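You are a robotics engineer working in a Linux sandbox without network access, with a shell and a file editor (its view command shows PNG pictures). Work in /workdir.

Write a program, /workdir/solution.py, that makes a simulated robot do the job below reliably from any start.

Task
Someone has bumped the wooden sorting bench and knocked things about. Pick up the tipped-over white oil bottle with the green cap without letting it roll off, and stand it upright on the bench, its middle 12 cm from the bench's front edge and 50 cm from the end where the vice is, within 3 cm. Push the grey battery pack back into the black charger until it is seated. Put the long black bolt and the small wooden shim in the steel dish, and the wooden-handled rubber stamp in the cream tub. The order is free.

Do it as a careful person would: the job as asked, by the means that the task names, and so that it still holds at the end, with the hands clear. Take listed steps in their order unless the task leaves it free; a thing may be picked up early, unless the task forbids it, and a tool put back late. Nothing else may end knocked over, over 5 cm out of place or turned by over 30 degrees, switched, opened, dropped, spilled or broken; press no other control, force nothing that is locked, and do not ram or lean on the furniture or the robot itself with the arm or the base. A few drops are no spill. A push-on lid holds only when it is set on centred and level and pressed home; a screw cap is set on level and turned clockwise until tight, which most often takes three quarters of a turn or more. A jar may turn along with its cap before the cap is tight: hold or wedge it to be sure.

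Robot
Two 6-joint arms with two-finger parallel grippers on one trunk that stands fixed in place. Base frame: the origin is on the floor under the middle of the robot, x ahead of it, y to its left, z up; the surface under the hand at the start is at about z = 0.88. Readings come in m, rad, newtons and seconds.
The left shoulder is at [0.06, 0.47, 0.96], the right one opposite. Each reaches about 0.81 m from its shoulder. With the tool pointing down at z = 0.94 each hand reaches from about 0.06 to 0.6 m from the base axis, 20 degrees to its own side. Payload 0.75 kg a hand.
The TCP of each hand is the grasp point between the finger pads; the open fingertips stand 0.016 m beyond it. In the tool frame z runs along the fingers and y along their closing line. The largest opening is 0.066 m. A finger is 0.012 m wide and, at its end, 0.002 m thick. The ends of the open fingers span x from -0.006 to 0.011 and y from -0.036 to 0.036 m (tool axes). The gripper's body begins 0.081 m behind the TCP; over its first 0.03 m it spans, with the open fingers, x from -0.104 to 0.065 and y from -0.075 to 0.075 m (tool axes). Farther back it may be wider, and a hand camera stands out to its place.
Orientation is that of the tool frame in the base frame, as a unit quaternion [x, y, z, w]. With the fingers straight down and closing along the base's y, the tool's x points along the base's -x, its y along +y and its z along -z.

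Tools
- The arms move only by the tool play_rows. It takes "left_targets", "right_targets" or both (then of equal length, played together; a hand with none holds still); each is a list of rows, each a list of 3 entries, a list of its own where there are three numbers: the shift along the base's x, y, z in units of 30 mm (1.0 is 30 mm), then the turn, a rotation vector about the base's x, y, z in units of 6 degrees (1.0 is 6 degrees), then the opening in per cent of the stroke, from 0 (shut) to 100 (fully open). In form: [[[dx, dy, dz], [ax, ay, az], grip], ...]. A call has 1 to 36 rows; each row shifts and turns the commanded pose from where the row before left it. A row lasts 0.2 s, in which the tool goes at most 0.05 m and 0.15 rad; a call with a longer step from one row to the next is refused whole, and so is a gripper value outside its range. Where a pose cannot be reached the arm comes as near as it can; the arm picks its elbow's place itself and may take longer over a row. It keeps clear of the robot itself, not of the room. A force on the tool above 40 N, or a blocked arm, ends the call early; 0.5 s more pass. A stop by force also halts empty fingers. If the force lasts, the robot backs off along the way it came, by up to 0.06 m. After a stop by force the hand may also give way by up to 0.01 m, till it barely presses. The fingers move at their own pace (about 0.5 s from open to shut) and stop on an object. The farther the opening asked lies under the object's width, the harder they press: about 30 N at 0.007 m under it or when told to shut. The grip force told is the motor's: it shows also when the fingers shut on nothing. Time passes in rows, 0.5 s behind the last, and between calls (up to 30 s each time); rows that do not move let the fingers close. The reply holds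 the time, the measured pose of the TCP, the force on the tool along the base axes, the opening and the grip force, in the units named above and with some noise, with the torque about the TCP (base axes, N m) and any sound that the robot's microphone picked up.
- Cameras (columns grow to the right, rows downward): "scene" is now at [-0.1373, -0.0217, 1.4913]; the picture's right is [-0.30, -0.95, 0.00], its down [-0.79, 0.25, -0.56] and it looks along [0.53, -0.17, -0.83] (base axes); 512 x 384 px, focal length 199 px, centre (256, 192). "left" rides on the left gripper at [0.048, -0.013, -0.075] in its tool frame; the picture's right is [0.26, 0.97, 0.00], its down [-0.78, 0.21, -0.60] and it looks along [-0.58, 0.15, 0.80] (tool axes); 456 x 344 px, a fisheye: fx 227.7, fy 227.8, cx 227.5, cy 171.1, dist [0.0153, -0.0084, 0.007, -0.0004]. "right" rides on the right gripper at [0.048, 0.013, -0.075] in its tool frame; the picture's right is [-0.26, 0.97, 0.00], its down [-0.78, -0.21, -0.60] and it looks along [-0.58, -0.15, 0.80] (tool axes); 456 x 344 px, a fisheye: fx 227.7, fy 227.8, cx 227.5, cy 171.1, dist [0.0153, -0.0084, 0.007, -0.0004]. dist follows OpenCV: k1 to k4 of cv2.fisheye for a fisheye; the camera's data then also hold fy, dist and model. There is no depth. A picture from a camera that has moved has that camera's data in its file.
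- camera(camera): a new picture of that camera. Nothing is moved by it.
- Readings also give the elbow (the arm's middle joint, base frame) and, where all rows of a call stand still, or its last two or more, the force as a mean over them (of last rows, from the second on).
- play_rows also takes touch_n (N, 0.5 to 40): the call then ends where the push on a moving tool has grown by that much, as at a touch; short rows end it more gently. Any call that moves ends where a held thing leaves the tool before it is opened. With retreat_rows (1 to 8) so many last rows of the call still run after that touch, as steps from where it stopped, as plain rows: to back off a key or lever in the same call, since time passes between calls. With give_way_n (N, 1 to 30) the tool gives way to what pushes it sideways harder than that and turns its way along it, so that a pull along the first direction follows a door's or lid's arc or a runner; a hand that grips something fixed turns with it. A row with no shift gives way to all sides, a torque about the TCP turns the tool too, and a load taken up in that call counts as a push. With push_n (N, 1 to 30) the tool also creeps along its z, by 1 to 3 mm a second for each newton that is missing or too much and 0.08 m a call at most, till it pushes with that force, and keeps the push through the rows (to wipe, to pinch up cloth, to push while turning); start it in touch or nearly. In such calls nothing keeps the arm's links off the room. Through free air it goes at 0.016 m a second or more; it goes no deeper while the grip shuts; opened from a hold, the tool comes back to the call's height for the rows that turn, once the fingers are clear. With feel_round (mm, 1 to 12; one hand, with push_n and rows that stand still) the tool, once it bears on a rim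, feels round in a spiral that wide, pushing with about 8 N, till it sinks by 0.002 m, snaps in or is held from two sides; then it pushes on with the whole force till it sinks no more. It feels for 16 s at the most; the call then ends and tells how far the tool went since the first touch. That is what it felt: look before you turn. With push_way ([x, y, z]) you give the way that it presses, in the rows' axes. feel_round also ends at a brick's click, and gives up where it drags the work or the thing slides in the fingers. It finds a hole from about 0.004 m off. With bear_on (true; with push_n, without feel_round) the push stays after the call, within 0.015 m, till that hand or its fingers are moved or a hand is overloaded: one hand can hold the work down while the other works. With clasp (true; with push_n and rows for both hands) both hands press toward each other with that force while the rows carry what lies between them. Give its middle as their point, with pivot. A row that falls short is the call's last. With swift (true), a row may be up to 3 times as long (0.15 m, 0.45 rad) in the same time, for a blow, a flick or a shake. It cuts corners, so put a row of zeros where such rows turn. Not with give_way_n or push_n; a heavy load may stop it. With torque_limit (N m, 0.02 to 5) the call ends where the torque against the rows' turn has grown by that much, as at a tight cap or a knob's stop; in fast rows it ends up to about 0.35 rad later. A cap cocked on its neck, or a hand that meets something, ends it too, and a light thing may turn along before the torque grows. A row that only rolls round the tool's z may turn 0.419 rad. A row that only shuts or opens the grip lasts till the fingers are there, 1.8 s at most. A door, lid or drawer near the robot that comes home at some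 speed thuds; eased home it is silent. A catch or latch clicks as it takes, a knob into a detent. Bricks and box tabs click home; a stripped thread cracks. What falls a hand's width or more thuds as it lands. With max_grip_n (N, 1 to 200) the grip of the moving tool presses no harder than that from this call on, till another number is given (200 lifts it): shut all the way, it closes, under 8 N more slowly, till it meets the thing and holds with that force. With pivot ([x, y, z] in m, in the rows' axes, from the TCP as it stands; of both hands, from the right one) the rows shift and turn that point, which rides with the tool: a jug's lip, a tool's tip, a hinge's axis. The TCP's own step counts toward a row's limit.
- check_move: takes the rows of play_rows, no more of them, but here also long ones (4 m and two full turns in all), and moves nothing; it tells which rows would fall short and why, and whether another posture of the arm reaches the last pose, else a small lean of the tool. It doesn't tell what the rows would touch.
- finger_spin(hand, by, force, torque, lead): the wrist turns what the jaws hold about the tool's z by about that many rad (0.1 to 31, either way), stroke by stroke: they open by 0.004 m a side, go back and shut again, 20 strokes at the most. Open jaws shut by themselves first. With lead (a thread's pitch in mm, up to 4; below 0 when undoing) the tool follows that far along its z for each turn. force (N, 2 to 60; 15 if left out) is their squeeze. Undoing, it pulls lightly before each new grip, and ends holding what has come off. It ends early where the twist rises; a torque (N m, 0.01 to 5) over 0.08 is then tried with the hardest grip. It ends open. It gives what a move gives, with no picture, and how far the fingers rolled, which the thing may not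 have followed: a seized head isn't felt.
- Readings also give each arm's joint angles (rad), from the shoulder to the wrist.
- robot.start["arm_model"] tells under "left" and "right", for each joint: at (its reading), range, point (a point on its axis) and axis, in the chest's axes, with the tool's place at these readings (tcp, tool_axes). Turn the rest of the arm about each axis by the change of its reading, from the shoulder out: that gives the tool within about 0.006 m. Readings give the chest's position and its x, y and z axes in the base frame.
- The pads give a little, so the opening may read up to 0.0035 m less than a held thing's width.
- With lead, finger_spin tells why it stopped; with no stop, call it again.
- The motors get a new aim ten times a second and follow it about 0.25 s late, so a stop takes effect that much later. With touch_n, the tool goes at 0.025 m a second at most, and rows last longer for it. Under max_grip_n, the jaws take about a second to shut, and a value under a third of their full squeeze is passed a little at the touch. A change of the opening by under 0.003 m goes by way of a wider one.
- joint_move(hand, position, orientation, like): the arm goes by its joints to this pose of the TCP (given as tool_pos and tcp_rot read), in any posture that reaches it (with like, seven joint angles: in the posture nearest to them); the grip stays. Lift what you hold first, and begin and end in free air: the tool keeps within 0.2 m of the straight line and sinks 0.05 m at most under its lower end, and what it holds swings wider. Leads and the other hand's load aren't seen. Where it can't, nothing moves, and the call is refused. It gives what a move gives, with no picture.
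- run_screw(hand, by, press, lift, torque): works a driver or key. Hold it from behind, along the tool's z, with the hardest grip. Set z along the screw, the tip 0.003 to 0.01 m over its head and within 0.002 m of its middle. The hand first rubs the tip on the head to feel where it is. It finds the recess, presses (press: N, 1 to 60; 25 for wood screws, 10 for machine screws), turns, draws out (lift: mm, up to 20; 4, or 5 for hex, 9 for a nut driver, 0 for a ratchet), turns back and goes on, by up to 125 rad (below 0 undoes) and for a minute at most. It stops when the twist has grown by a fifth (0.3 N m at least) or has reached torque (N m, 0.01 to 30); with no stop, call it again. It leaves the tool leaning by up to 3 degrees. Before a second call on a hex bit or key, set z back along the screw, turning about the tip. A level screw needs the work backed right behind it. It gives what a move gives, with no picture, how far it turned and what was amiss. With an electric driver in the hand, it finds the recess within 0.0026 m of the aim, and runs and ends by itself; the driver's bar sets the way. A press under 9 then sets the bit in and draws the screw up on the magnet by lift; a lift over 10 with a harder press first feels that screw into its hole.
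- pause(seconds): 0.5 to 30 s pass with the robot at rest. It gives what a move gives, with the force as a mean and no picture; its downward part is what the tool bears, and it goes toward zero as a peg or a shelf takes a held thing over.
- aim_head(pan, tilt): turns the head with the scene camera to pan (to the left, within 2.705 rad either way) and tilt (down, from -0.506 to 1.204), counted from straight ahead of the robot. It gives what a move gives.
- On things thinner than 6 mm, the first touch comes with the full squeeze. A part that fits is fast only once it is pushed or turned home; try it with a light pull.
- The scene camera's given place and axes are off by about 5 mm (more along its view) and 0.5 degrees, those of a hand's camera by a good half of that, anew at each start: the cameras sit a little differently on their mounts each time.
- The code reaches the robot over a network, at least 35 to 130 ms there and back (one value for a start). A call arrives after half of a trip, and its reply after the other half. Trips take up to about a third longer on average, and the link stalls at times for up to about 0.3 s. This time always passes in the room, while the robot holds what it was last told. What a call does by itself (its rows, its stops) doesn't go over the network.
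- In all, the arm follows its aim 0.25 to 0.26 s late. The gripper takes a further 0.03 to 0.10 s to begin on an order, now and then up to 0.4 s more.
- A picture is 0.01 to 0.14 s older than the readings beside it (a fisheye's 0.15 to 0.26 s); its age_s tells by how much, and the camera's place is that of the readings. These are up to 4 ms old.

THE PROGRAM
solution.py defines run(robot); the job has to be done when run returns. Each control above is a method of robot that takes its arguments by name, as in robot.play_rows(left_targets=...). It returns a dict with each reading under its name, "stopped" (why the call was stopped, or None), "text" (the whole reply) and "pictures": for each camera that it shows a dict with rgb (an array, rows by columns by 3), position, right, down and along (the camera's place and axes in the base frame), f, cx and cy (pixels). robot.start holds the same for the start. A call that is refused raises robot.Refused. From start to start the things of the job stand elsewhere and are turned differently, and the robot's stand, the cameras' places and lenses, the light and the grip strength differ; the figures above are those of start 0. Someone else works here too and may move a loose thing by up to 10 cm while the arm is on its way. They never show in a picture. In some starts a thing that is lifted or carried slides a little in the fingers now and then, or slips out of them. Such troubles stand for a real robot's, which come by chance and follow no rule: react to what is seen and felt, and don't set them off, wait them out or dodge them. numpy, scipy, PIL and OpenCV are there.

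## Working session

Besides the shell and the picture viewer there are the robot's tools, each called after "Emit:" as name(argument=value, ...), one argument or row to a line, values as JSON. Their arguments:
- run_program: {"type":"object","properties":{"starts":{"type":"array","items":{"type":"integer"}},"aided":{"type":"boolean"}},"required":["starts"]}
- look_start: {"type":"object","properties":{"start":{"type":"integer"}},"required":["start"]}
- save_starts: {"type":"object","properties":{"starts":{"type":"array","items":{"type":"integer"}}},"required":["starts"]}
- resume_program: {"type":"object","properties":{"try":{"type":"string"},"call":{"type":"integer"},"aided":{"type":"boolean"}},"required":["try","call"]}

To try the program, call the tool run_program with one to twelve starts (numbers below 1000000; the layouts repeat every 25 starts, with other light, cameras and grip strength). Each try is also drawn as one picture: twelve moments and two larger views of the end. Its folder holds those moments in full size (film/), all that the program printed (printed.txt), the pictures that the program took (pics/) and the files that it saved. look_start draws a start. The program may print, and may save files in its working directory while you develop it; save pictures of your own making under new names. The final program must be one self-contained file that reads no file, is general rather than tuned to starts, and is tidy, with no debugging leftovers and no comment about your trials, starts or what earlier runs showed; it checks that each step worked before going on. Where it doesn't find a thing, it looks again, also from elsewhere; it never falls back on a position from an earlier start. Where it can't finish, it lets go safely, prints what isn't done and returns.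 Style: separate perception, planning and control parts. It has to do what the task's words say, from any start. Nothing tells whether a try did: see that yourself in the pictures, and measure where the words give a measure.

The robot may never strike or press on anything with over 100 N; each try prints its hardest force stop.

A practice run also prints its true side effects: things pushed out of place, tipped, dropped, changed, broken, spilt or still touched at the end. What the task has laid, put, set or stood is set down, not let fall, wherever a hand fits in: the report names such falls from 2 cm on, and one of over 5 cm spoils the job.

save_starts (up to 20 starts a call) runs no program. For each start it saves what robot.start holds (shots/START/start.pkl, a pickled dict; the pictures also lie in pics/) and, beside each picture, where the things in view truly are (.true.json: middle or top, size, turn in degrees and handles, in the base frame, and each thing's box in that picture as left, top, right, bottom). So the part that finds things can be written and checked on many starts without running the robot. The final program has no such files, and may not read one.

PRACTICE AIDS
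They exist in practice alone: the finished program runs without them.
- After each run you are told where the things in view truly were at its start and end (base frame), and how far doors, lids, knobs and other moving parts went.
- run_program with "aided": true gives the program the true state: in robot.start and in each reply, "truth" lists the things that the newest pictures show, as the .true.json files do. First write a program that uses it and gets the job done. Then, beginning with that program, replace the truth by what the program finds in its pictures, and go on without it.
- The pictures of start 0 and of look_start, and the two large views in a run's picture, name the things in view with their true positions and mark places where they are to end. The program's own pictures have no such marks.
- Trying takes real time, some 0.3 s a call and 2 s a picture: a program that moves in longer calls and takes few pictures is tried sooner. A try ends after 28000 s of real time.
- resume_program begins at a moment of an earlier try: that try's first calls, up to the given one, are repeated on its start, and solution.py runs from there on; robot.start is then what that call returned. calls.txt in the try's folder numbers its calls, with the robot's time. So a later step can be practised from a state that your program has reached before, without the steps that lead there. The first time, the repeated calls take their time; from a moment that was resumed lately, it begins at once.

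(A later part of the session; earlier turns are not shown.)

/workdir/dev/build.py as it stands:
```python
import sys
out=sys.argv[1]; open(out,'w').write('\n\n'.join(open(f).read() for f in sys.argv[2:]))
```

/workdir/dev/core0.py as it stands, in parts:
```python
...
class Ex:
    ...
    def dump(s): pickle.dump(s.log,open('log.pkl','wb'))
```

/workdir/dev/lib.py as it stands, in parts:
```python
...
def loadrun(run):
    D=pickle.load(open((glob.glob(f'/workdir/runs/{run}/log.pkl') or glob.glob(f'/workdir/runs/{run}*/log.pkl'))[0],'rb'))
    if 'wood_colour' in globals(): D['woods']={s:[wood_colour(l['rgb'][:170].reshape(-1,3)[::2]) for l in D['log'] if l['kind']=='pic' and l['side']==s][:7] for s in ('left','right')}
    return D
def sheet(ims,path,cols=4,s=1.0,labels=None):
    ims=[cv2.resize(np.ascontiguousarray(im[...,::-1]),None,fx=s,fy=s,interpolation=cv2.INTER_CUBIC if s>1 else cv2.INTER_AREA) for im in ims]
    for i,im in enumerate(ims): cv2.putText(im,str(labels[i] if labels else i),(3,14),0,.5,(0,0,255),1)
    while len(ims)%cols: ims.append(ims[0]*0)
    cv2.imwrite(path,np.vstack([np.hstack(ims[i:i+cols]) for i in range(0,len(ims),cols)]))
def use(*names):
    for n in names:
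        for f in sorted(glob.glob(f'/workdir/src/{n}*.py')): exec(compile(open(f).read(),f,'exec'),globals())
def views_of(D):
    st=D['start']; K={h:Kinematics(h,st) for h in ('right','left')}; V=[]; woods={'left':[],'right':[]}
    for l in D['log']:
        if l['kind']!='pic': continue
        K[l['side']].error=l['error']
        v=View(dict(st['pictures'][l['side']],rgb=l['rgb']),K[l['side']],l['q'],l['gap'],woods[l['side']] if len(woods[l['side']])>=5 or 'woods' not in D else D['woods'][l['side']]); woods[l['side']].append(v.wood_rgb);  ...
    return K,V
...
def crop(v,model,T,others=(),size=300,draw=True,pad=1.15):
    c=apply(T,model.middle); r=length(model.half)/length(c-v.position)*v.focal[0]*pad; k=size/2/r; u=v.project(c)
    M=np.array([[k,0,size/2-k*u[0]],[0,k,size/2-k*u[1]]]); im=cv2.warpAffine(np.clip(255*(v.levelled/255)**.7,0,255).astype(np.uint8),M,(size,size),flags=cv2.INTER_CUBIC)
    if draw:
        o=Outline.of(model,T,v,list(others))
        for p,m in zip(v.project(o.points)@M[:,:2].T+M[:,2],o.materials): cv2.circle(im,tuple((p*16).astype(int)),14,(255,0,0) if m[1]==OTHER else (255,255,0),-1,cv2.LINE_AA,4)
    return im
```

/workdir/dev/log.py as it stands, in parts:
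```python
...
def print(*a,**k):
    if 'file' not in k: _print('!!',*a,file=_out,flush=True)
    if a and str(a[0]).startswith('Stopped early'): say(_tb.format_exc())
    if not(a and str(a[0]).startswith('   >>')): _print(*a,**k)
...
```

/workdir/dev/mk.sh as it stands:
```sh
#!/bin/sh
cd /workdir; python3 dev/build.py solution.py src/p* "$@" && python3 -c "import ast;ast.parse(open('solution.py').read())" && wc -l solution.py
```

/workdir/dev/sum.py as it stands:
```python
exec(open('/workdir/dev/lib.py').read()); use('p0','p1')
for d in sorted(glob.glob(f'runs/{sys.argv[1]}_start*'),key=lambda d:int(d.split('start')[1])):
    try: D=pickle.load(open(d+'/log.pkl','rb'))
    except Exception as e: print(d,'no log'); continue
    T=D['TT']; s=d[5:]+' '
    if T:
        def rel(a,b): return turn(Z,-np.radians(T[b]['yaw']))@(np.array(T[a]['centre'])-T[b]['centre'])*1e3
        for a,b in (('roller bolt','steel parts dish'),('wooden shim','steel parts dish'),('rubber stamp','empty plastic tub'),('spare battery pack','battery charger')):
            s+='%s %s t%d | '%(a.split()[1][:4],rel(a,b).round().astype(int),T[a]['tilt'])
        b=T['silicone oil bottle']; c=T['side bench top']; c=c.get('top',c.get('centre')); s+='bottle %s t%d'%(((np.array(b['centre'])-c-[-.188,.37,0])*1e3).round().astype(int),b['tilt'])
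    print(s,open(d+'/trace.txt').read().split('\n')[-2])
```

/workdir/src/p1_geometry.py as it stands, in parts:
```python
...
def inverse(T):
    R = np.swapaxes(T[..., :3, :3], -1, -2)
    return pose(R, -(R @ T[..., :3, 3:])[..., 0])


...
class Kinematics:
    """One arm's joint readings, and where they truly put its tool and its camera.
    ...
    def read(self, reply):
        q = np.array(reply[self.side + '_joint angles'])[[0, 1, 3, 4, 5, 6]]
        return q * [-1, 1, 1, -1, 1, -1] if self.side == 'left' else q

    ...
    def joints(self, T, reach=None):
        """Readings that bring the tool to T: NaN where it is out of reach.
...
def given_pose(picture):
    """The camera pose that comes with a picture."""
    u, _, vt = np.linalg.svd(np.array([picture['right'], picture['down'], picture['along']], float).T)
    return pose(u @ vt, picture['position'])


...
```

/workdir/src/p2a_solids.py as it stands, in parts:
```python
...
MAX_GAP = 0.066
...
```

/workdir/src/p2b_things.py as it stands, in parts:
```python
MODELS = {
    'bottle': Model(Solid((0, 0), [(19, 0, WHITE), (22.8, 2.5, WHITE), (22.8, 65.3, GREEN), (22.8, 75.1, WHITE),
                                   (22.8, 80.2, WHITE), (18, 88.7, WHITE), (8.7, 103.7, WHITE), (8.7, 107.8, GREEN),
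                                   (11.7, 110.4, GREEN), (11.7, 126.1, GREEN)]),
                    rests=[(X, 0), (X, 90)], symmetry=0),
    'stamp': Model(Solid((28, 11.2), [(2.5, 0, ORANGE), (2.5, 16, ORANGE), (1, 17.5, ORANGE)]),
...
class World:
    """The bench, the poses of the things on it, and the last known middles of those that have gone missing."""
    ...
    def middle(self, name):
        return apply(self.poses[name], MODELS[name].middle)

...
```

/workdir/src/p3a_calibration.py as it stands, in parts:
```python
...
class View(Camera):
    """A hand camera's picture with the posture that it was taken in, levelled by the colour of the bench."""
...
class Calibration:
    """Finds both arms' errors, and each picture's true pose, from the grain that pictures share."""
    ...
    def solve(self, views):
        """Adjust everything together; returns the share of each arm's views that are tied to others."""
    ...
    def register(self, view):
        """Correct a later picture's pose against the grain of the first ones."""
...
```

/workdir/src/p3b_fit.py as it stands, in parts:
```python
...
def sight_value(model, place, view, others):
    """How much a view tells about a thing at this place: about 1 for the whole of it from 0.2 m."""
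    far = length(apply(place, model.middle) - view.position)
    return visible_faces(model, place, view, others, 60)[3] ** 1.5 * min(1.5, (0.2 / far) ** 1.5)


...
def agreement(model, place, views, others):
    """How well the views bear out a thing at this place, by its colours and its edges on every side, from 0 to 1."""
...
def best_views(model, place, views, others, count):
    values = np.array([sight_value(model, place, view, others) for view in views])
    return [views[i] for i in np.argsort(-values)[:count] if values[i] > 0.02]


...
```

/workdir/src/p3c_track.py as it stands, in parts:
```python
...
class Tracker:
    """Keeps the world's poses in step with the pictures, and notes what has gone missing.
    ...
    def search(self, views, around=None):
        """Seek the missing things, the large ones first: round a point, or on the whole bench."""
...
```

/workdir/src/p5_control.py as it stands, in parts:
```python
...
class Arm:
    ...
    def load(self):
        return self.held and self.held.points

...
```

```bash
cd /workdir; md5sum solution.py; ls runs | tail -8; for s in 3003 3004 3006; do echo $s; cat runs/027_start$s/printed.txt | cut -c1-140; ls runs/027_start$s/pics/*.png | wc -l; done; cat dev/show.py; ls runs/027_start3003/pics | head -5; cat runs/027_start3003/pics/$(ls runs/027_start3003/pics | grep json | tail -1)
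```

```text
9b1d9a5c3ca44d4541b0d680db711a72  solution.py
027_start3000
027_start3001
027_start3002
027_start3003
027_start3004
027_start3005
027_start3006
027_start3007
3003
Starting the step afresh: the shim is not where it was.
Starting the step afresh: the arm stopped: stopped in row 17 (left hand): the held thing left the tool; the commanded pose is now the measur
While freeing the left hand: the stamp is no longer between the fingers.
Starting the step afresh: the battery is no longer between the fingers.
Starting the step afresh: the arm stopped: stopped in row 18 (right hand): the held thing left the tool; the commanded pose is now the measu
While freeing the right hand: the bottle is no longer between the fingers.
Not done: the stamp in the tub.
Not done: the battery seated in the charger.
197
3004
Starting the step afresh: no grasp leads there.
Not done: the battery seated in the charger.
Not done: the charger on its base.
65
3006
Starting the step afresh: the bolt is not where it was.
Starting the step afresh: the arm stopped: stopped in row 7 (right hand): the held thing left the tool; the commanded pose is now the measur
While freeing the right hand: the bottle is no longer between the fingers.
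Not done: the bolt in the dish.
104
# usage: show.py run idx,idx,... [draw names] 
exec(open('/workdir/dev/lib.py').read()); use('p0','p1','p2','p3','p4')
D=loadrun(sys.argv[1]); idx=[int(i) for i in sys.argv[2].split(',')]; names=sys.argv[3].split(',') if len(sys.argv)>3 else []
P=[l for l in D['log'] if l['kind']=='pic']; K,V=views_of(dict(D,log=[P[i] for i in idx])); ims=[]; k=float(os.environ.get('K',1.4))
for v in V:
    im=cv2.resize(np.clip(255*(v.levelled/255)**.8,0,255).astype(np.uint8),None,fx=k,fy=k,interpolation=cv2.INTER_CUBIC); l=v.log; poses=dict(l.get('poses',{}))
    if l.get('held'): poses[l['held'][0]]=v.tool@l['held'][1]
    for n in names:
        if n in poses:
            o=Outline.of(MODELS[n],poses[n],v,[(MODELS[m],p) for m,p in poses.items() if m!=n])
            for p in (v.project(o.points)+.5)*k-.5: cv2.circle(im,tuple((p*16).astype(int)),14,(255,0,0),-1,cv2.LINE_AA,4)
    ims.append(im)
sheet(ims,'tmp/s.png',cols=int(os.environ.get('C',2)),labels=idx)
000_left.json
000_left.png
000_right.json
000_right.png
000_scene.json
{"position": [0.2761, -0.043, 1.1128], "right": [0.052, 0.9985, -0.0168], "down": [0.4752, -0.01, 0.8797], "along": [0.8783, -0.0538, -0.4751], "f": 227.7, "cx": 227.5, "cy": 171.1, "fy": 227.8, "dist": [0.0153, -0.0084, 0.007, -0.0004], "model": "fisheye", "age_s": 0.208}
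```

View /workdir/runs/027_start3003/film.png

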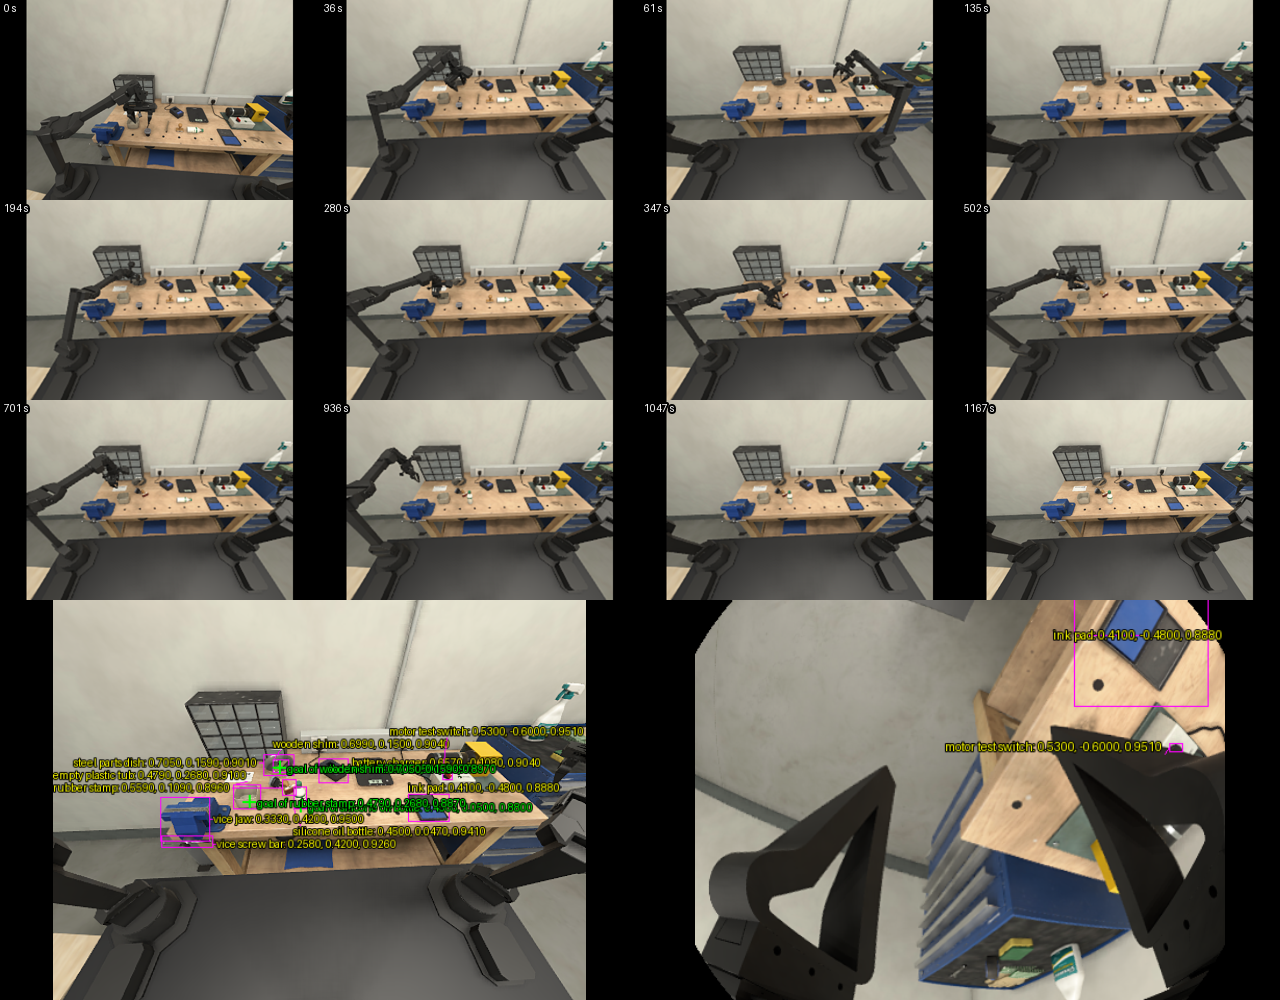

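```bash
cd /workdir; cp solution.py tmp/plain_027.py; cp -r src tmp/src_027; cat > dev/pics.py <<'E'
import sys,glob,cv2,numpy as np
d=sys.argv[1]; F=sorted(f for f in glob.glob(f'runs/{d}/pics/*.png') if 'scene' not in f and '/000_' not in f)
idx=[int(i) for i in sys.argv[2].split(',')]; k=float(sys.argv[3]) if len(sys.argv)>3 else 0.7; c=int(sys.argv[4]) if len(sys.argv)>4 else 4
ims=[]
for i in idx:
    im=cv2.resize(cv2.imread(F[i]),None,fx=k,fy=k,interpolation=cv2.INTER_AREA); cv2.putText(im,'%d %s'%(i,F[i].split('/')[-1][:-4]),(3,14),0,0.45,(0,255,255),1); ims.append(im)
while len(ims)%c: ims.append(ims[0]*0)
cv2.imwrite('tmp/s.png',np.vstack([np.hstack(ims[i:i+c]) for i in range(0,len(ims),c)])); print(len(F))
E
python3 dev/pics.py 027_start3003 48,50,52,53,54,55,72,74,76,78,80,82; dev/mk.sh dev/log.py; cat dev/lib.py
```

```text
193
2631 solution.py
import sys,pickle,time,glob,os
os.chdir('/workdir')
import numpy as np, cv2
np.set_printoptions(precision=2,suppress=True,linewidth=220)
def loadrun(run):
    D=pickle.load(open((glob.glob(f'/workdir/runs/{run}/log.pkl') or glob.glob(f'/workdir/runs/{run}*/log.pkl'))[0],'rb'))
    if 'wood_colour' in globals(): D['woods']={s:[wood_colour(l['rgb'][:170].reshape(-1,3)[::2]) for l in D['log'] if l['kind']=='pic' and l['side']==s][:7] for s in ('left','right')}
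    return D
def sheet(ims,path,cols=4,s=1.0,labels=None):
    ims=[cv2.resize(np.ascontiguousarray(im[...,::-1]),None,fx=s,fy=s,interpolation=cv2.INTER_CUBIC if s>1 else cv2.INTER_AREA) for im in ims]
    for i,im in enumerate(ims): cv2.putText(im,str(labels[i] if labels else i),(3,14),0,.5,(0,0,255),1)
    while len(ims)%cols: ims.append(ims[0]*0)
    cv2.imwrite(path,np.vstack([np.hstack(ims[i:i+cols]) for i in range(0,len(ims),cols)]))
def use(*names):
    for n in names:
        for f in sorted(glob.glob(f'/workdir/src/{n}*.py')): exec(compile(open(f).read(),f,'exec'),globals())
def views_of(D):
    st=D['start']; K={h:Kinematics(h,st) for h in ('right','left')}; V=[]; woods={'left':[],'right':[]}
    for l in D['log']:
        if l['kind']!='pic': continue
        K[l['side']].error=l['error']
        v=View(dict(st['pictures'][l['side']],rgb=l['rgb']),K[l['side']],l['q'],l['gap'],woods[l['side']] if len(woods[l['side']])>=5 or 'woods' not in D else D['woods'][l['side']]); woods[l['side']].append(v.wood_rgb); v.pose=l['pose']; v.log=l; V.append(v)
    return K,V
def wire(im,v,T,s,col=(0,255,0),k=1):
    lo,hi=s.middle-s.half,s.middle+s.half; C=np.c_[tuple(grid(*zip(lo,hi)))]
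    for a in range(8):
        for b in range(a):
            if bin(a^b).count('1')==1:
                P=apply(T,np.linspace(C[a],C[b],30)); P=P[v.local(P)[:,2]>0.02]
                if len(P)>1: cv2.polylines(im,[((v.project(P)+.5)*k).astype(np.int32)],False,col,1,cv2.LINE_AA)

def crop(v,model,T,others=(),size=300,draw=True,pad=1.15):
    c=apply(T,model.middle); r=length(model.half)/length(c-v.position)*v.focal[0]*pad; k=size/2/r; u=v.project(c)
    M=np.array([[k,0,size/2-k*u[0]],[0,k,size/2-k*u[1]]]); im=cv2.warpAffine(np.clip(255*(v.levelled/255)**.7,0,255).astype(np.uint8),M,(size,size),flags=cv2.INTER_CUBIC)
    if draw:
        o=Outline.of(model,T,v,list(others))
        for p,m in zip(v.project(o.points)@M[:,:2].T+M[:,2],o.materials): cv2.circle(im,tuple((p*16).astype(int)),14,(255,0,0) if m[1]==OTHER else (255,255,0),-1,cv2.LINE_AA,4)
    return im
```

Emit:
run_program(
  starts=[3003,3004,3006,3005],
  aided=true,
)

```text
start 3003: the program ran to its end; ended at 493 s after 221 calls; force stops 0; side effects: none; picture: runs/028_start3003/film.png
truly, at the start (base frame, m): battery charger middle [0.657, -0.108, 0.904], turned -50.0 degrees; roller bolt middle [0.482, 0.145, 0.884], turned -90.0 degrees; steel parts dish middle [0.705, 0.159, 0.901], turned -60.0 degrees; wooden shim middle [0.48, -0.02, 0.89], turned 173.0 degrees; silicone oil bottle middle [0.444, -0.237, 0.902], turned 2.0 degrees; side bench top top [0.638, -0.32, 0.88], turned -90.0 degrees; rubber stamp middle [0.45, -0.119, 0.919], turned -90.0 degrees; empty plastic tub middle [0.479, 0.268, 0.91], turned -177.0 degrees; spare battery pack middle [0.39, 0.13, 0.907], turned -90.0 degrees; motor test switch middle [0.53, -0.6, 0.951], turned to 0.0 degrees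 (shut 0.0, open 60.0); ink pad middle [0.41, -0.48, 0.888], turned -90.0 degrees; vice jaw middle [0.333, 0.42, 0.95], slid to -0.0 (shut 0.0, open 0.08); vice screw bar middle [0.258, 0.42, 0.926], turned to -0.0 degrees (shut 0.0, open 200.0); yellow flywheel guard middle [0.621, -0.816, 0.97], turned to -0.0 degrees (shut 0.0, open 100.0); motor flywheel middle [0.645, -0.775, 0.95], turned to 0.0 degrees (shut 0.0, open 360.0)
truly, at the end (base frame, m): battery charger middle [0.655, -0.109, 0.904], turned -51.0 degrees; roller bolt middle [0.725, 0.158, 0.898], turned -95.0 degrees; steel parts dish middle [0.705, 0.159, 0.901], turned -60.0 degrees; wooden shim middle [0.698, 0.149, 0.903], turned 150.0 degrees; silicone oil bottle middle [0.451, 0.048, 0.941], turned 31.0 degrees; side bench top top [0.638, -0.32, 0.88], turned -90.0 degrees; rubber stamp middle [0.483, 0.273, 0.923], turned -12.0 degrees; empty plastic tub middle [0.479, 0.268, 0.91], turned -177.0 degrees; vice screw bar middle [0.258, 0.42, 0.926], turned to -0.0 degrees (shut 0.0, open 200.0); vice jaw middle [0.333, 0.42, 0.95], slid to -0.0 (shut 0.0, open 0.08); ink pad middle [0.41, -0.48, 0.888], turned -90.0 degrees; motor test switch middle [0.53, -0.6, 0.951], turned to 0.0 degrees (shut 0.0, open 60.0)
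truly, parts that move: motor test switch turns from 0 (shut) to 60 (open) degrees: 0 at the start, 0 to 0 on the way, 0 at the end; vice jaw slides from 0 (shut) to 80 (open) mm: -0 at the start, -0 to -0 on the way, -0 at the end; vice screw bar turns from 0 (shut) to 200 (open) degrees: -0 at the start, -0 to -0 on the way, -0 at the end; yellow flywheel guard turns from 0 (shut) to 100 (open) degrees: -0 at the start, -0 to -0 on the way, -0 at the end; motor flywheel turns from 0 (shut) to 360 (open) degrees: 0 at the start, 0 to 0 on the way, 0 at the end; second left small parts cabinet drawer slides from 0 (shut) to 125 (open) mm: 0 at the start, 0 to 0 on the way, 0 at the end; second second small parts cabinet drawer slides from 0 (shut) to 125 (open) mm: 0 at the start, 0 to 0 on the way, 0 at the end; top left small parts cabinet drawer slides from 0 (shut) to 125 (open) mm: 0 at the start, 0 to 0 on the way, 0 at the end

start 3004: the program ran to its end; ended at 385 s after 165 calls; force stops 0; side effects: none; picture: runs/028_start3004/film.png
truly, at the start (base frame, m): battery charger middle [0.67, -0.393, 0.92], turned 67.0 degrees; roller bolt middle [0.382, -0.055, 0.884], turned -90.0 degrees; steel parts dish middle [0.535, -0.092, 0.901], turned -20.0 degrees; wooden shim middle [0.316, -0.174, 0.89], turned -115.0 degrees; silicone oil bottle middle [0.344, -0.437, 0.902], turned 2.0 degrees; side bench top top [0.538, -0.52, 0.88], turned -90.0 degrees; rubber stamp middle [0.35, -0.319, 0.919], turned -90.0 degrees; empty plastic tub middle [0.321, 0.048, 0.91], turned 152.0 degrees; lid middle [0.344, -0.494, 0.902], turned 2.0 degrees; vice jaw middle [0.233, 0.22, 0.95], slid to -0.0 (shut 0.0, open 0.08); spare battery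 pack middle [0.29, -0.07, 0.907], turned -90.0 degrees; vice screw bar middle [0.158, 0.22, 0.926], turned to -0.0 degrees (shut 0.0, open 200.0); parts scale middle [0.549, -0.502, 0.889], turned -91.0 degrees; battery charger cord middle [0.659, -0.282, 0.916]
truly, at the end (base frame, m): battery charger middle [0.67, -0.393, 0.92], turned 67.0 degrees; roller bolt middle [0.525, -0.104, 0.898], turned 147.0 degrees; steel parts dish middle [0.535, -0.092, 0.901], turned -20.0 degrees; wooden shim middle [0.534, -0.09, 0.91], turned -1.0 degrees; silicone oil bottle middle [0.35, -0.153, 0.941], turned 150.0 degrees; side bench top top [0.538, -0.52, 0.88], turned -90.0 degrees; rubber stamp middle [0.322, 0.045, 0.923], turned -30.0 degrees; empty plastic tub middle [0.321, 0.048, 0.91], turned 152.0 degrees; ink pad middle [0.31, -0.68, 0.888], turned -90.0 degrees; motor test switch middle [0.43, -0.8, 0.951], turned to 0.0 degrees (shut 0.0, open 60.0); parts scale tare button middle [0.462, -0.555, 0.899], slid to -0.0 (shut 0.0, open 0.002)
truly, parts that move: vice jaw slides from 0 (shut) to 80 (open) mm: -0 at the start, -0 to -0 on the way, -0 at the end; vice screw bar turns from 0 (shut) to 200 (open) degrees: -0 at the start, -0 to -0 on the way, -0 at the end; motor test switch turns from 0 (shut) to 60 (open) degrees: 0 at the start, 0 to 0 on the way, 0 at the end; second second small parts cabinet drawer slides from 0 (shut) to 125 (open) mm: 0 at the start, 0 to 0 on the way, 0 at the end; second left small parts cabinet drawer slides from 0 (shut) to 125 (open) mm: 0 at the start, 0 to 0 on the way, 0 at the end; top second small parts cabinet drawer slides from 0 (shut) to 125 (open) mm: 0 at the start, 0 to 0 on the way, 0 at the end; top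 left small parts cabinet drawer slides from 0 (shut) to 125 (open) mm: 0 at the start, 0 to 0 on the way, 0 at the end; third second small parts cabinet drawer slides from 0 (shut) to 125 (open) mm: 0 at the start, 0 to 0 on the way, 0 at the end
Starting the step afresh: no grasp leads there.
Not done: the battery seated in the charger.
Not done: the charger on its base.

start 3006: the program ran to its end; ended at 593 s after 252 calls; force stops 0; side effects: none; picture: runs/028_start3006/film.png
truly, at the start (base frame, m): battery charger middle [0.694, -0.198, 0.904], turned -166.0 degrees; roller bolt middle [0.482, 0.045, 0.884], turned -90.0 degrees; steel parts dish middle [0.645, -0.015, 0.901], turned -159.0 degrees; wooden shim middle [0.448, -0.115, 0.89], turned 12.0 degrees; silicone oil bottle middle [0.444, -0.337, 0.902], turned 2.0 degrees; side bench top top [0.638, -0.42, 0.88], turned -90.0 degrees; rubber stamp middle [0.45, -0.219, 0.919], turned -90.0 degrees; empty plastic tub middle [0.47, 0.179, 0.91], turned 122.0 degrees; spare battery pack middle [0.39, 0.03, 0.907], turned -90.0 degrees; vice jaw middle [0.333, 0.32, 0.95], slid to -0.0 (shut 0.0, open 0.08); vice screw bar middle [0.258, 0.32, 0.926], turned to -0.0 degrees (shut 0.0, open 200.0); lid middle [0.444, -0.394, 0.902], turned 2.0 degrees
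truly, at the end (base frame, m): battery charger middle [0.695, -0.198, 0.904], turned -166.0 degrees; roller bolt middle [0.648, -0.035, 0.899], turned -34.0 degrees; steel parts dish middle [0.645, -0.015, 0.901], turned -159.0 degrees; wooden shim middle [0.64, -0.01, 0.9], turned 38.0 degrees; silicone oil bottle middle [0.448, -0.054, 0.941], turned 31.0 degrees; side bench top top [0.638, -0.42, 0.88], turned -90.0 degrees; rubber stamp middle [0.47, 0.179, 0.923], turned 120.0 degrees; empty plastic tub middle [0.47, 0.179, 0.91], turned 122.0 degrees; ink pad middle [0.41, -0.58, 0.888], turned -90.0 degrees; motor test switch middle [0.53, -0.7, 0.951], turned to 0.0 degrees (shut 0.0, open 60.0); vice screw bar middle [0.258, 0.32, 0.926], turned to -0.0 degrees (shut 0.0, open 200.0); vice jaw middle [0.333, 0.32, 0.95], slid to -0.0 (shut 0.0, open 0.08)
truly, parts that move: vice jaw slides from 0 (shut) to 80 (open) mm: -0 at the start, -0 to -0 on the way, -0 at the end; vice screw bar turns from 0 (shut) to 200 (open) degrees: -0 at the start, -0 to -0 on the way, -0 at the end; motor test switch turns from 0 (shut) to 60 (open) degrees: 0 at the start, 0 to 0 on the way, 0 at the end; top left small parts cabinet drawer slides from 0 (shut) to 125 (open) mm: 0 at the start, 0 to 0 on the way, 0 at the end; second left small parts cabinet drawer slides from 0 (shut) to 125 (open) mm: 0 at the start, 0 to 0 on the way, 0 at the end; top second small parts cabinet drawer slides from 0 (shut) to 125 (open) mm: 0 at the start, 0 to 0 on the way, 0 at the end; second second small parts cabinet drawer slides from 0 (shut) to 125 (open) mm: 0 at the start, 0 to 0 on the way, 0 at the end; left side bench drawer slides from 0 (shut) to 385 (open) mm: 0 at the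 start, 0 to 0 on the way, 0 at the end

start 3005: the program ran to its end; ended at 668 s after 300 calls; force stops 0; side effects: none; picture: runs/028_start3005/film.png
truly, at the start (base frame, m): battery charger middle [0.63, -0.225, 0.904], turned 6.0 degrees; roller bolt middle [0.482, 0.045, 0.884], turned -90.0 degrees; steel parts dish middle [0.638, -0.006, 0.901], turned -122.0 degrees; wooden shim middle [0.37, -0.179, 0.89], turned -65.0 degrees; silicone oil bottle middle [0.444, -0.337, 0.902], turned 2.0 degrees; side bench top top [0.638, -0.42, 0.88], turned -90.0 degrees; rubber stamp middle [0.45, -0.22, 0.919], turned -90.0 degrees; empty plastic tub middle [0.478, 0.171, 0.91], turned -64.0 degrees; spare battery pack middle [0.39, 0.03, 0.907], turned -90.0 degrees; vice jaw middle [0.333, 0.32, 0.95], slid to -0.0 (shut 0.0, open 0.08); vice screw bar middle [0.258, 0.32, 0.926], turned to -0.0 degrees (shut 0.0, open 200.0); lid middle [0.444, -0.394, 0.902], turned 2.0 degrees
truly, at the end (base frame, m): battery charger middle [0.631, -0.225, 0.904], turned 6.0 degrees; roller bolt middle [0.63, -0.014, 0.898], turned 143.0 degrees; steel parts dish middle [0.638, -0.006, 0.901], turned -122.0 degrees; wooden shim middle [0.647, 0.001, 0.91], turned -48.0 degrees; silicone oil bottle middle [0.45, -0.053, 0.941], turned 14.0 degrees; side bench top top [0.638, -0.42, 0.88], turned -90.0 degrees; rubber stamp middle [0.475, 0.173, 0.923], turned 106.0 degrees; empty plastic tub middle [0.477, 0.173, 0.91], turned -65.0 degrees; ink pad middle [0.41, -0.58, 0.888], turned -90.0 degrees; motor test switch middle [0.53, -0.7, 0.951], turned to 0.0 degrees (shut 0.0, open 60.0); vice screw bar middle [0.258, 0.32, 0.926],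 turned to -0.0 degrees (shut 0.0, open 200.0); vice jaw middle [0.333, 0.32, 0.95], slid to -0.0 (shut 0.0, open 0.08)
truly, parts that move: vice jaw slides from 0 (shut) to 80 (open) mm: -0 at the start, -0 to -0 on the way, -0 at the end; vice screw bar turns from 0 (shut) to 200 (open) degrees: -0 at the start, -0 to -0 on the way, -0 at the end; motor test switch turns from 0 (shut) to 60 (open) degrees: 0 at the start, 0 to 0 on the way, 0 at the end; top left small parts cabinet drawer slides from 0 (shut) to 125 (open) mm: 0 at the start, 0 to 0 on the way, 0 at the end; second left small parts cabinet drawer slides from 0 (shut) to 125 (open) mm: 0 at the start, 0 to 0 on the way, 0 at the end; top second small parts cabinet drawer slides from 0 (shut) to 125 (open) mm: 0 at the start, 0 to 0 on the way, 0 at the end; second second small parts cabinet drawer slides from 0 (shut) to 125 (open) mm: 0 at the start, 0 to 0 on the way, 0 at the end; left side bench drawer slides from 0 (shut) to 385 (open) mm: 0 at the start, 0 to 0 on the way, 0 at the end
```

View /workdir/tmp/s.png

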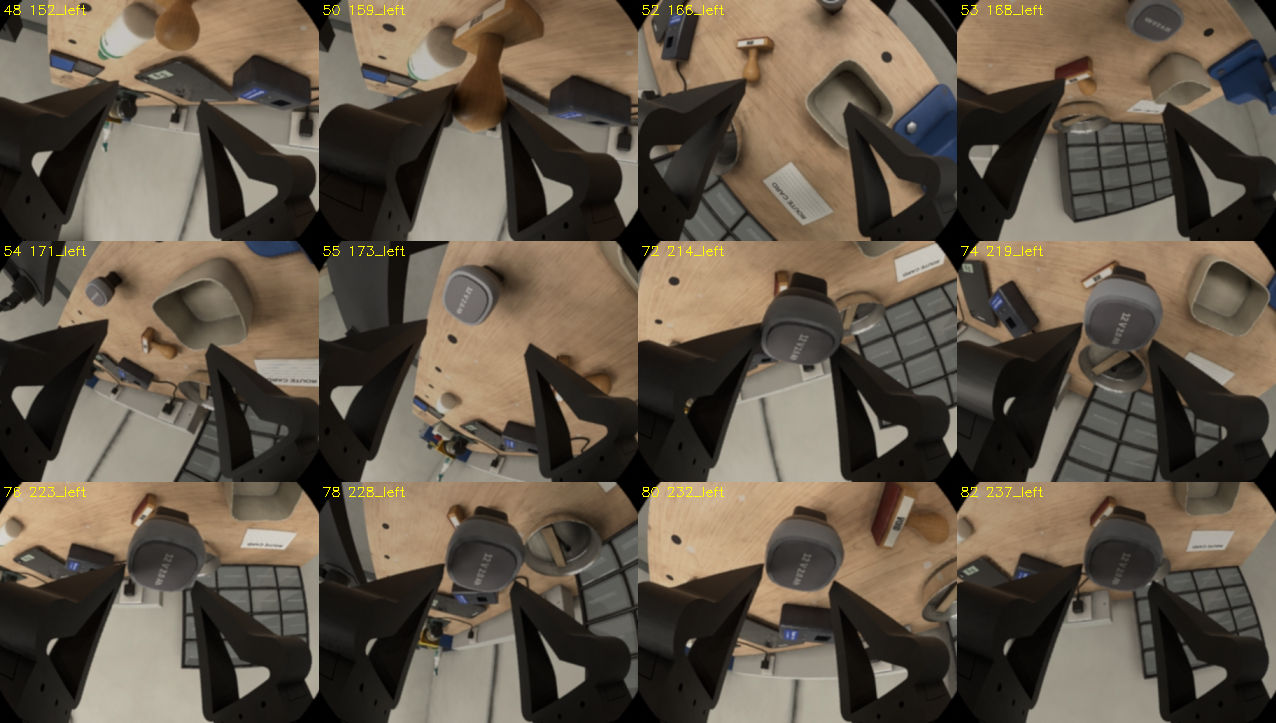

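```bash
cd /workdir; python3 dev/sum.py 028; grep -n "plan \|search\|confirm\|!!" runs/028_start3004/trace.txt | cut -c1-220 | tail -12; echo; grep -n "plan \|search\|LOST\|!!" runs/028_start3005/trace.txt | cut -c1-200 | tail -22
```

```text
028_start3003 bolt [11 17 -3] t87 | shim [  5 -11   2] t74 | stam [-4 -5 13] t0 | batt [ 0 21 23] t0 | bottle [ 1 -2 61] t0 calls 221 pics 78 real 325 t 493.4
028_start3004 bolt [ -5 -15  -3] t86 | shim [-2  2  9] t11 | stam [-2  2 13] t0 | batt [149 476 -13] t0 | bottle [ 0 -3 61] t0 calls 165 pics 61 real 274 t 384.9
028_start3005 bolt [11 -3 -3] t86 | shim [-11   4   9] t6 | stam [-1 -2 13] t0 | batt [ 0 20 23] t0 | bottle [ 0 -3 61] t0 calls 300 pics 89 real 443 t 667.9
028_start3006 bolt [ 4 20 -2] t86 | shim [ 3 -6 -1] t90 | stam [ 0  0 13] t0 | batt [ 1 19 23] t0 | bottle [-2 -4 61] t0 calls 252 pics 85 real 392 t 593.1
77:   confirm stamp 5.4 mm score 0.58
79:   plan bottle right  cost 1.0 tilt 45 45 q2 2.24 1.59 open 66
83:   confirm bottle 0.4 mm score 0.84
85:   plan bottle right  cost 1.0 tilt 45 45 q2 2.24 1.59 open 66
100:   confirm bottle 0.6 mm score 0.74
102:   plan charger right  cost 4.4 tilt 45 65 q2 1.38 0.99 open 66
106:   confirm charger 125.1 mm score 0.66
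108:   plan charger NONE
109:!! Starting the step afresh: no grasp leads there.
112:   plan charger NONE
114:!! Not done: the battery seated in the charger.
115:!! Not done: the charger on its base.

2:   search 20 True {'bolt': ([0.483, 0.045, 0.884], 0.82), 'dish': ([0.639, -0.006, 0.902], 0.58), 'shim': ([0.371, -0.179, 0.889], 0.63), 'stamp': ([0.451, -0.219, 0.918], 0.68), 'tub': ([0.479, 0.1
4:   plan bolt left RELAY cost 4.3 tilt 20 20 q2 1.05 0.85 open 27
10:   plan bolt left RELAY cost 4.3 tilt 20 20 q2 1.05 0.85 open 27
23:   plan bolt right  cost 3.3 tilt 35 48 q2 0.94 0.84 open 27
33:   plan bolt right  cost 3.4 tilt 35 49 q2 0.93 0.85 open 27
48:   plan shim left  cost 3.7 tilt 50 50 q2 1.06 0.76 open 34
58:   plan shim left  cost 3.7 tilt 50 50 q2 1.05 0.77 open 34
73:   plan stamp right RELAY cost 0.7 tilt 15 15 q2 1.21 1.00 open 53
79:   plan stamp right RELAY cost 0.7 tilt 15 15 q2 1.60 0.96 open 53
92:   plan stamp left  cost 0.5 tilt 30 30 q2 1.01 1.69 open 53
102:   plan stamp left  cost 0.4 tilt 30 30 q2 0.99 1.68 open 53
117:   plan battery right  cost 1.6 tilt 35 33 q2 1.25 1.05 open 66
128:   plan battery right  cost 1.6 tilt 30 30 q2 1.17 0.99 open 66
171:   plan bottle right  cost 1.0 tilt 45 45 q2 1.92 1.41 open 66
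177:   plan bottle right  cost 1.0 tilt 45 45 q2 1.92 1.42 open 66
```

```bash
cd /workdir; cat > dev/plain.py <<'E'
# views of a run without a log, from its pics folder; the start comes from a logged run of the same start
import json
def plain_views(run,logged,gaps={}):
    D=loadrun(logged); st=D['start']; K={h:Kinematics(h,st) for h in ('left','right')}; woods={'left':[],'right':[]}; V=[]
    F=sorted(f for f in glob.glob(f'runs/{run}/pics/*.png') if 'scene' not in f and '/000_' not in f)
    Q=[]
    for f in F:
        side=f[:-4].split('_')[-1]; j=json.load(open(f[:-3]+'json')); k=K[side]
        Q.append((side,k.joints(given_pose(j)@inverse(k.mount)),dict(j,rgb=cv2.imread(f)[...,::-1].copy())))
    def make(i):
        side,q,p=Q[i]; v=View(p,K[side],q,gaps.get(i,MAX_GAP),woods[side]); woods[side].append(v.wood_rgb); return v
    V=[make(i) for i in range(20)]; C=Calibration(K.values()); C.solve(V)
    for i in range(20,len(Q)): v=make(i); C.register(v); V.append(v)
    return D,K,V
E
cat > dev/t_3003.py <<'E'
exec(open('/workdir/dev/lib.py').read()); use('p0','p1','p2','p3','p4'); exec(open('dev/plain.py').read())
D,K,V=plain_views('027_start3003','028_start3003')
for v in V: v.__dict__.pop('log',None)
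pickle.dump((D['bench'],D['poses'],[(v.kin.side,v.q,v.gap,v.rgb,v.pose,v.kin.error) for v in V],D['start']),open('tmp/v3003.pkl','wb'))
E
time python3 dev/t_3003.py; python3 dev/pics.py 027_start3003 51,56,57,58,60,66,84,86,88,90,92,94,96,97,98,99,100,101,102,103 0.56 5
```

```text
193
real	0m25.909s
user	0m24.202s
sys	0m2.040s
```

View /workdir/tmp/s.png

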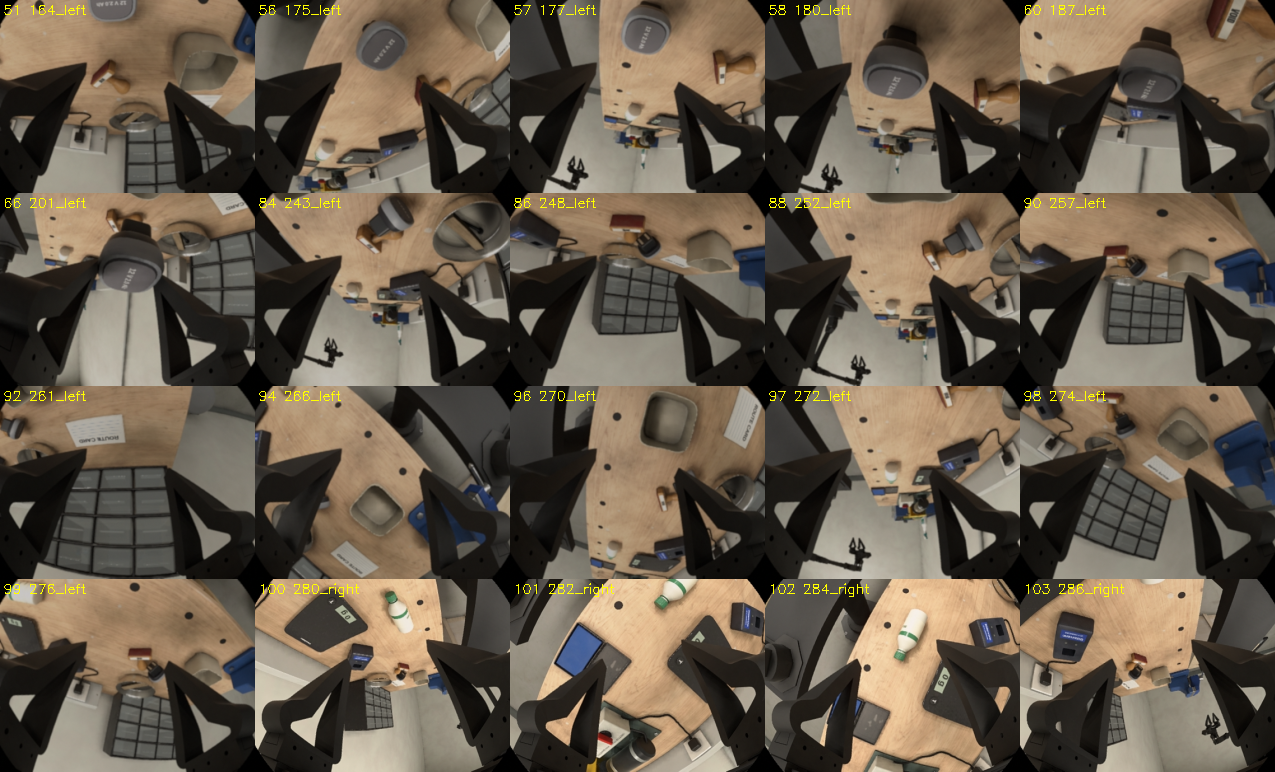

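```bash
cd /workdir; cat > dev/l3003.py <<'E'
exec(open('/workdir/dev/lib.py').read()); use('p0','p1','p2','p3','p4')
bench,poses,L,st=pickle.load(open('tmp/v3003.pkl','rb')); K={h:Kinematics(h,st) for h in ('left','right')}; woods={'left':[],'right':[]}; V=[]
for side,q,gap,rgb,P,err in L[:int(os.environ.get('N',125))]:
    K[side].error=err; v=View(dict(st['pictures'][side],rgb=rgb),K[side],q,gap,woods[side]); woods[side].append(v.wood_rgb); v.pose=P; V.append(v)
w=World(bench); w.poses={n:poses[n] for n in ('dish','tub','charger')}
E
cat > dev/t_a.py <<'E'
exec(open('/workdir/dev/l3003.py').read())
T=Tracker(w); w.lost={'stamp':np.array([.55,.11,.9])}; T.last_seen['stamp']=poses['stamp']
T.search(V[51:55],np.array([.55,.11,.88])); m=MODELS['stamp']; P=w.poses.get('stamp'); print(P, w.middle('stamp')*1e3)
idx=[51,52,53,54,57,60,80,61]
print([(i,round(agreement(m,P,[V[i]],[]),2),round(sight_value(m,P,V[i],[]),2)) for i in idx], agreement(m,P,V[51:55],[]))
sheet([crop(V[i],m,P,draw=d,size=310) for d in (0,1) for i in (53,54,57,80)],'tmp/s.png',cols=4)
pickle.dump(P,open('tmp/stampP.pkl','wb'))
E
N=85 python3 dev/t_a.py
```

```text
[[-0.71 -0.03  0.71  0.52]
 [ 0.71 -0.02  0.71  0.08]
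 [-0.    1.    0.04  0.89]
 [ 0.    0.    0.    1.  ]] [551.79 109.68 895.3 ]
[(51, 0.36, np.float64(0.69)), (52, 0.43, np.float64(0.57)), (53, 0.27, np.float64(0.5)), (54, 0.68, np.float64(0.47)), (57, 0.43, np.float64(0.78)), (60, 0.18, np.float64(0.56)), (80, 0.27, np.float64(1.15)), (61, 0.11, np.float64(0.88))] 0.42530050630895055
```

View /workdir/tmp/s.png

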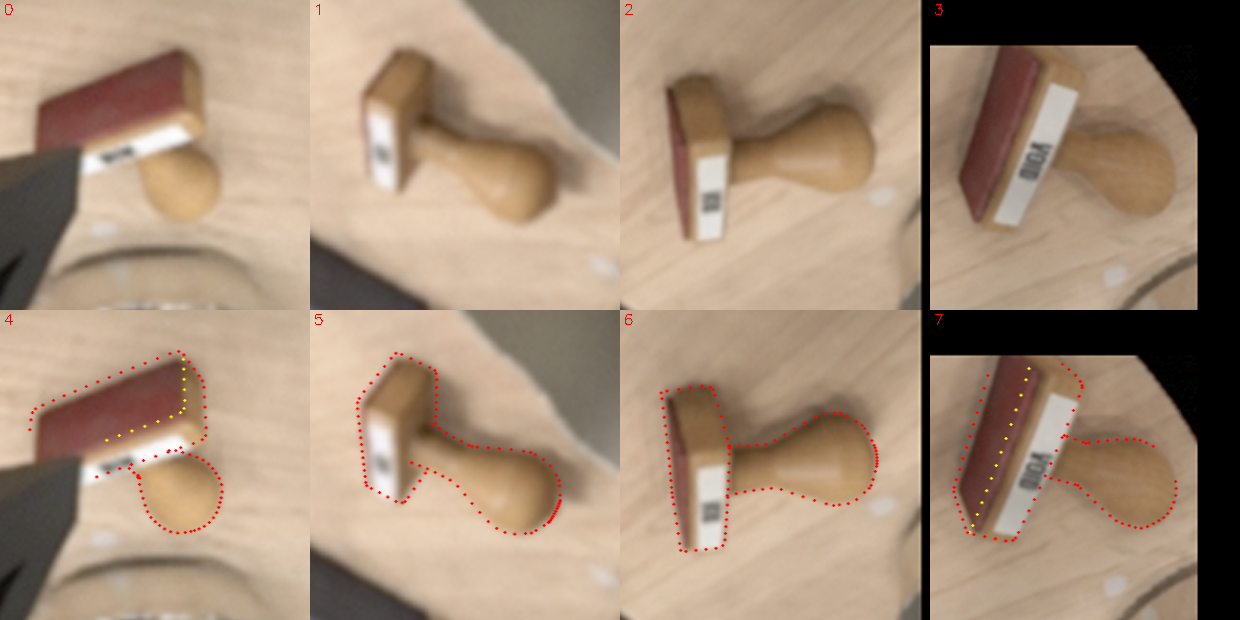

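```bash
cd /workdir; cat > dev/t_b.py <<'E'
exec(open('/workdir/dev/lib.py').read()); use('p0','p1','p2','p3','p4')
D=loadrun('028_start3004'); K,V=views_of(D); m=MODELS['charger']
A=V[20].log['poses']['charger']; B=D['poses']['charger']; print(A,B,D['TT']['battery charger'],sep='\n')
n=len(V); print(n)
for i in list(range(20))+[n-2,n-1]:
    s=sight_value(m,A,V[i],[])
    if s>0.05: print(i,'%.2f %.2f %.2f'%(s,agreement(m,A,[V[i]],[]),agreement(m,B,[V[i]],[])))
bv=best_views(m,A,V[:20],[],2)+V[-2:]
sheet([crop(v,m,P,size=310) for P in (A,B) for v in bv],'tmp/s.png',cols=4)
E
python3 dev/t_b.py; python3 dev/pics.py 027_start3006 26,27,28,29,30,31,32,33,34,35,36,37,38,39,40,41,42,43,44,45 0.56 5; mv tmp/s.png tmp/s2.png; python3 dev/t_b.py >/dev/null
```

```text
[[-0.02 -0.88 -0.47  0.68]
 [-0.04  0.47 -0.88 -0.38]
 [ 1.   -0.   -0.04  0.92]
 [ 0.    0.    0.    1.  ]]
[[-0.02  0.88  0.47  0.66]
 [-0.03 -0.47  0.88 -0.42]
 [ 1.    0.01  0.03  0.92]
 [ 0.    0.    0.    1.  ]]
{'name': 'battery charger', 'centre': [0.67, -0.393, 0.92], 'size': [0.08, 0.125, 0.048], 'yaw': 67.0, 'tilt': 90, 'foot_top_z': [0.88, 0.96]}
61
0 0.14 0.78 0.32
2 0.19 0.72 0.40
5 0.07 0.58 0.37
7 0.20 0.64 0.51
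9 0.06 0.53 0.69
13 0.42 0.63 0.68
15 0.14 0.60 0.40
16 0.30 0.69 0.82
59 1.20 0.50 0.64
60 0.72 0.73 0.69
100
```

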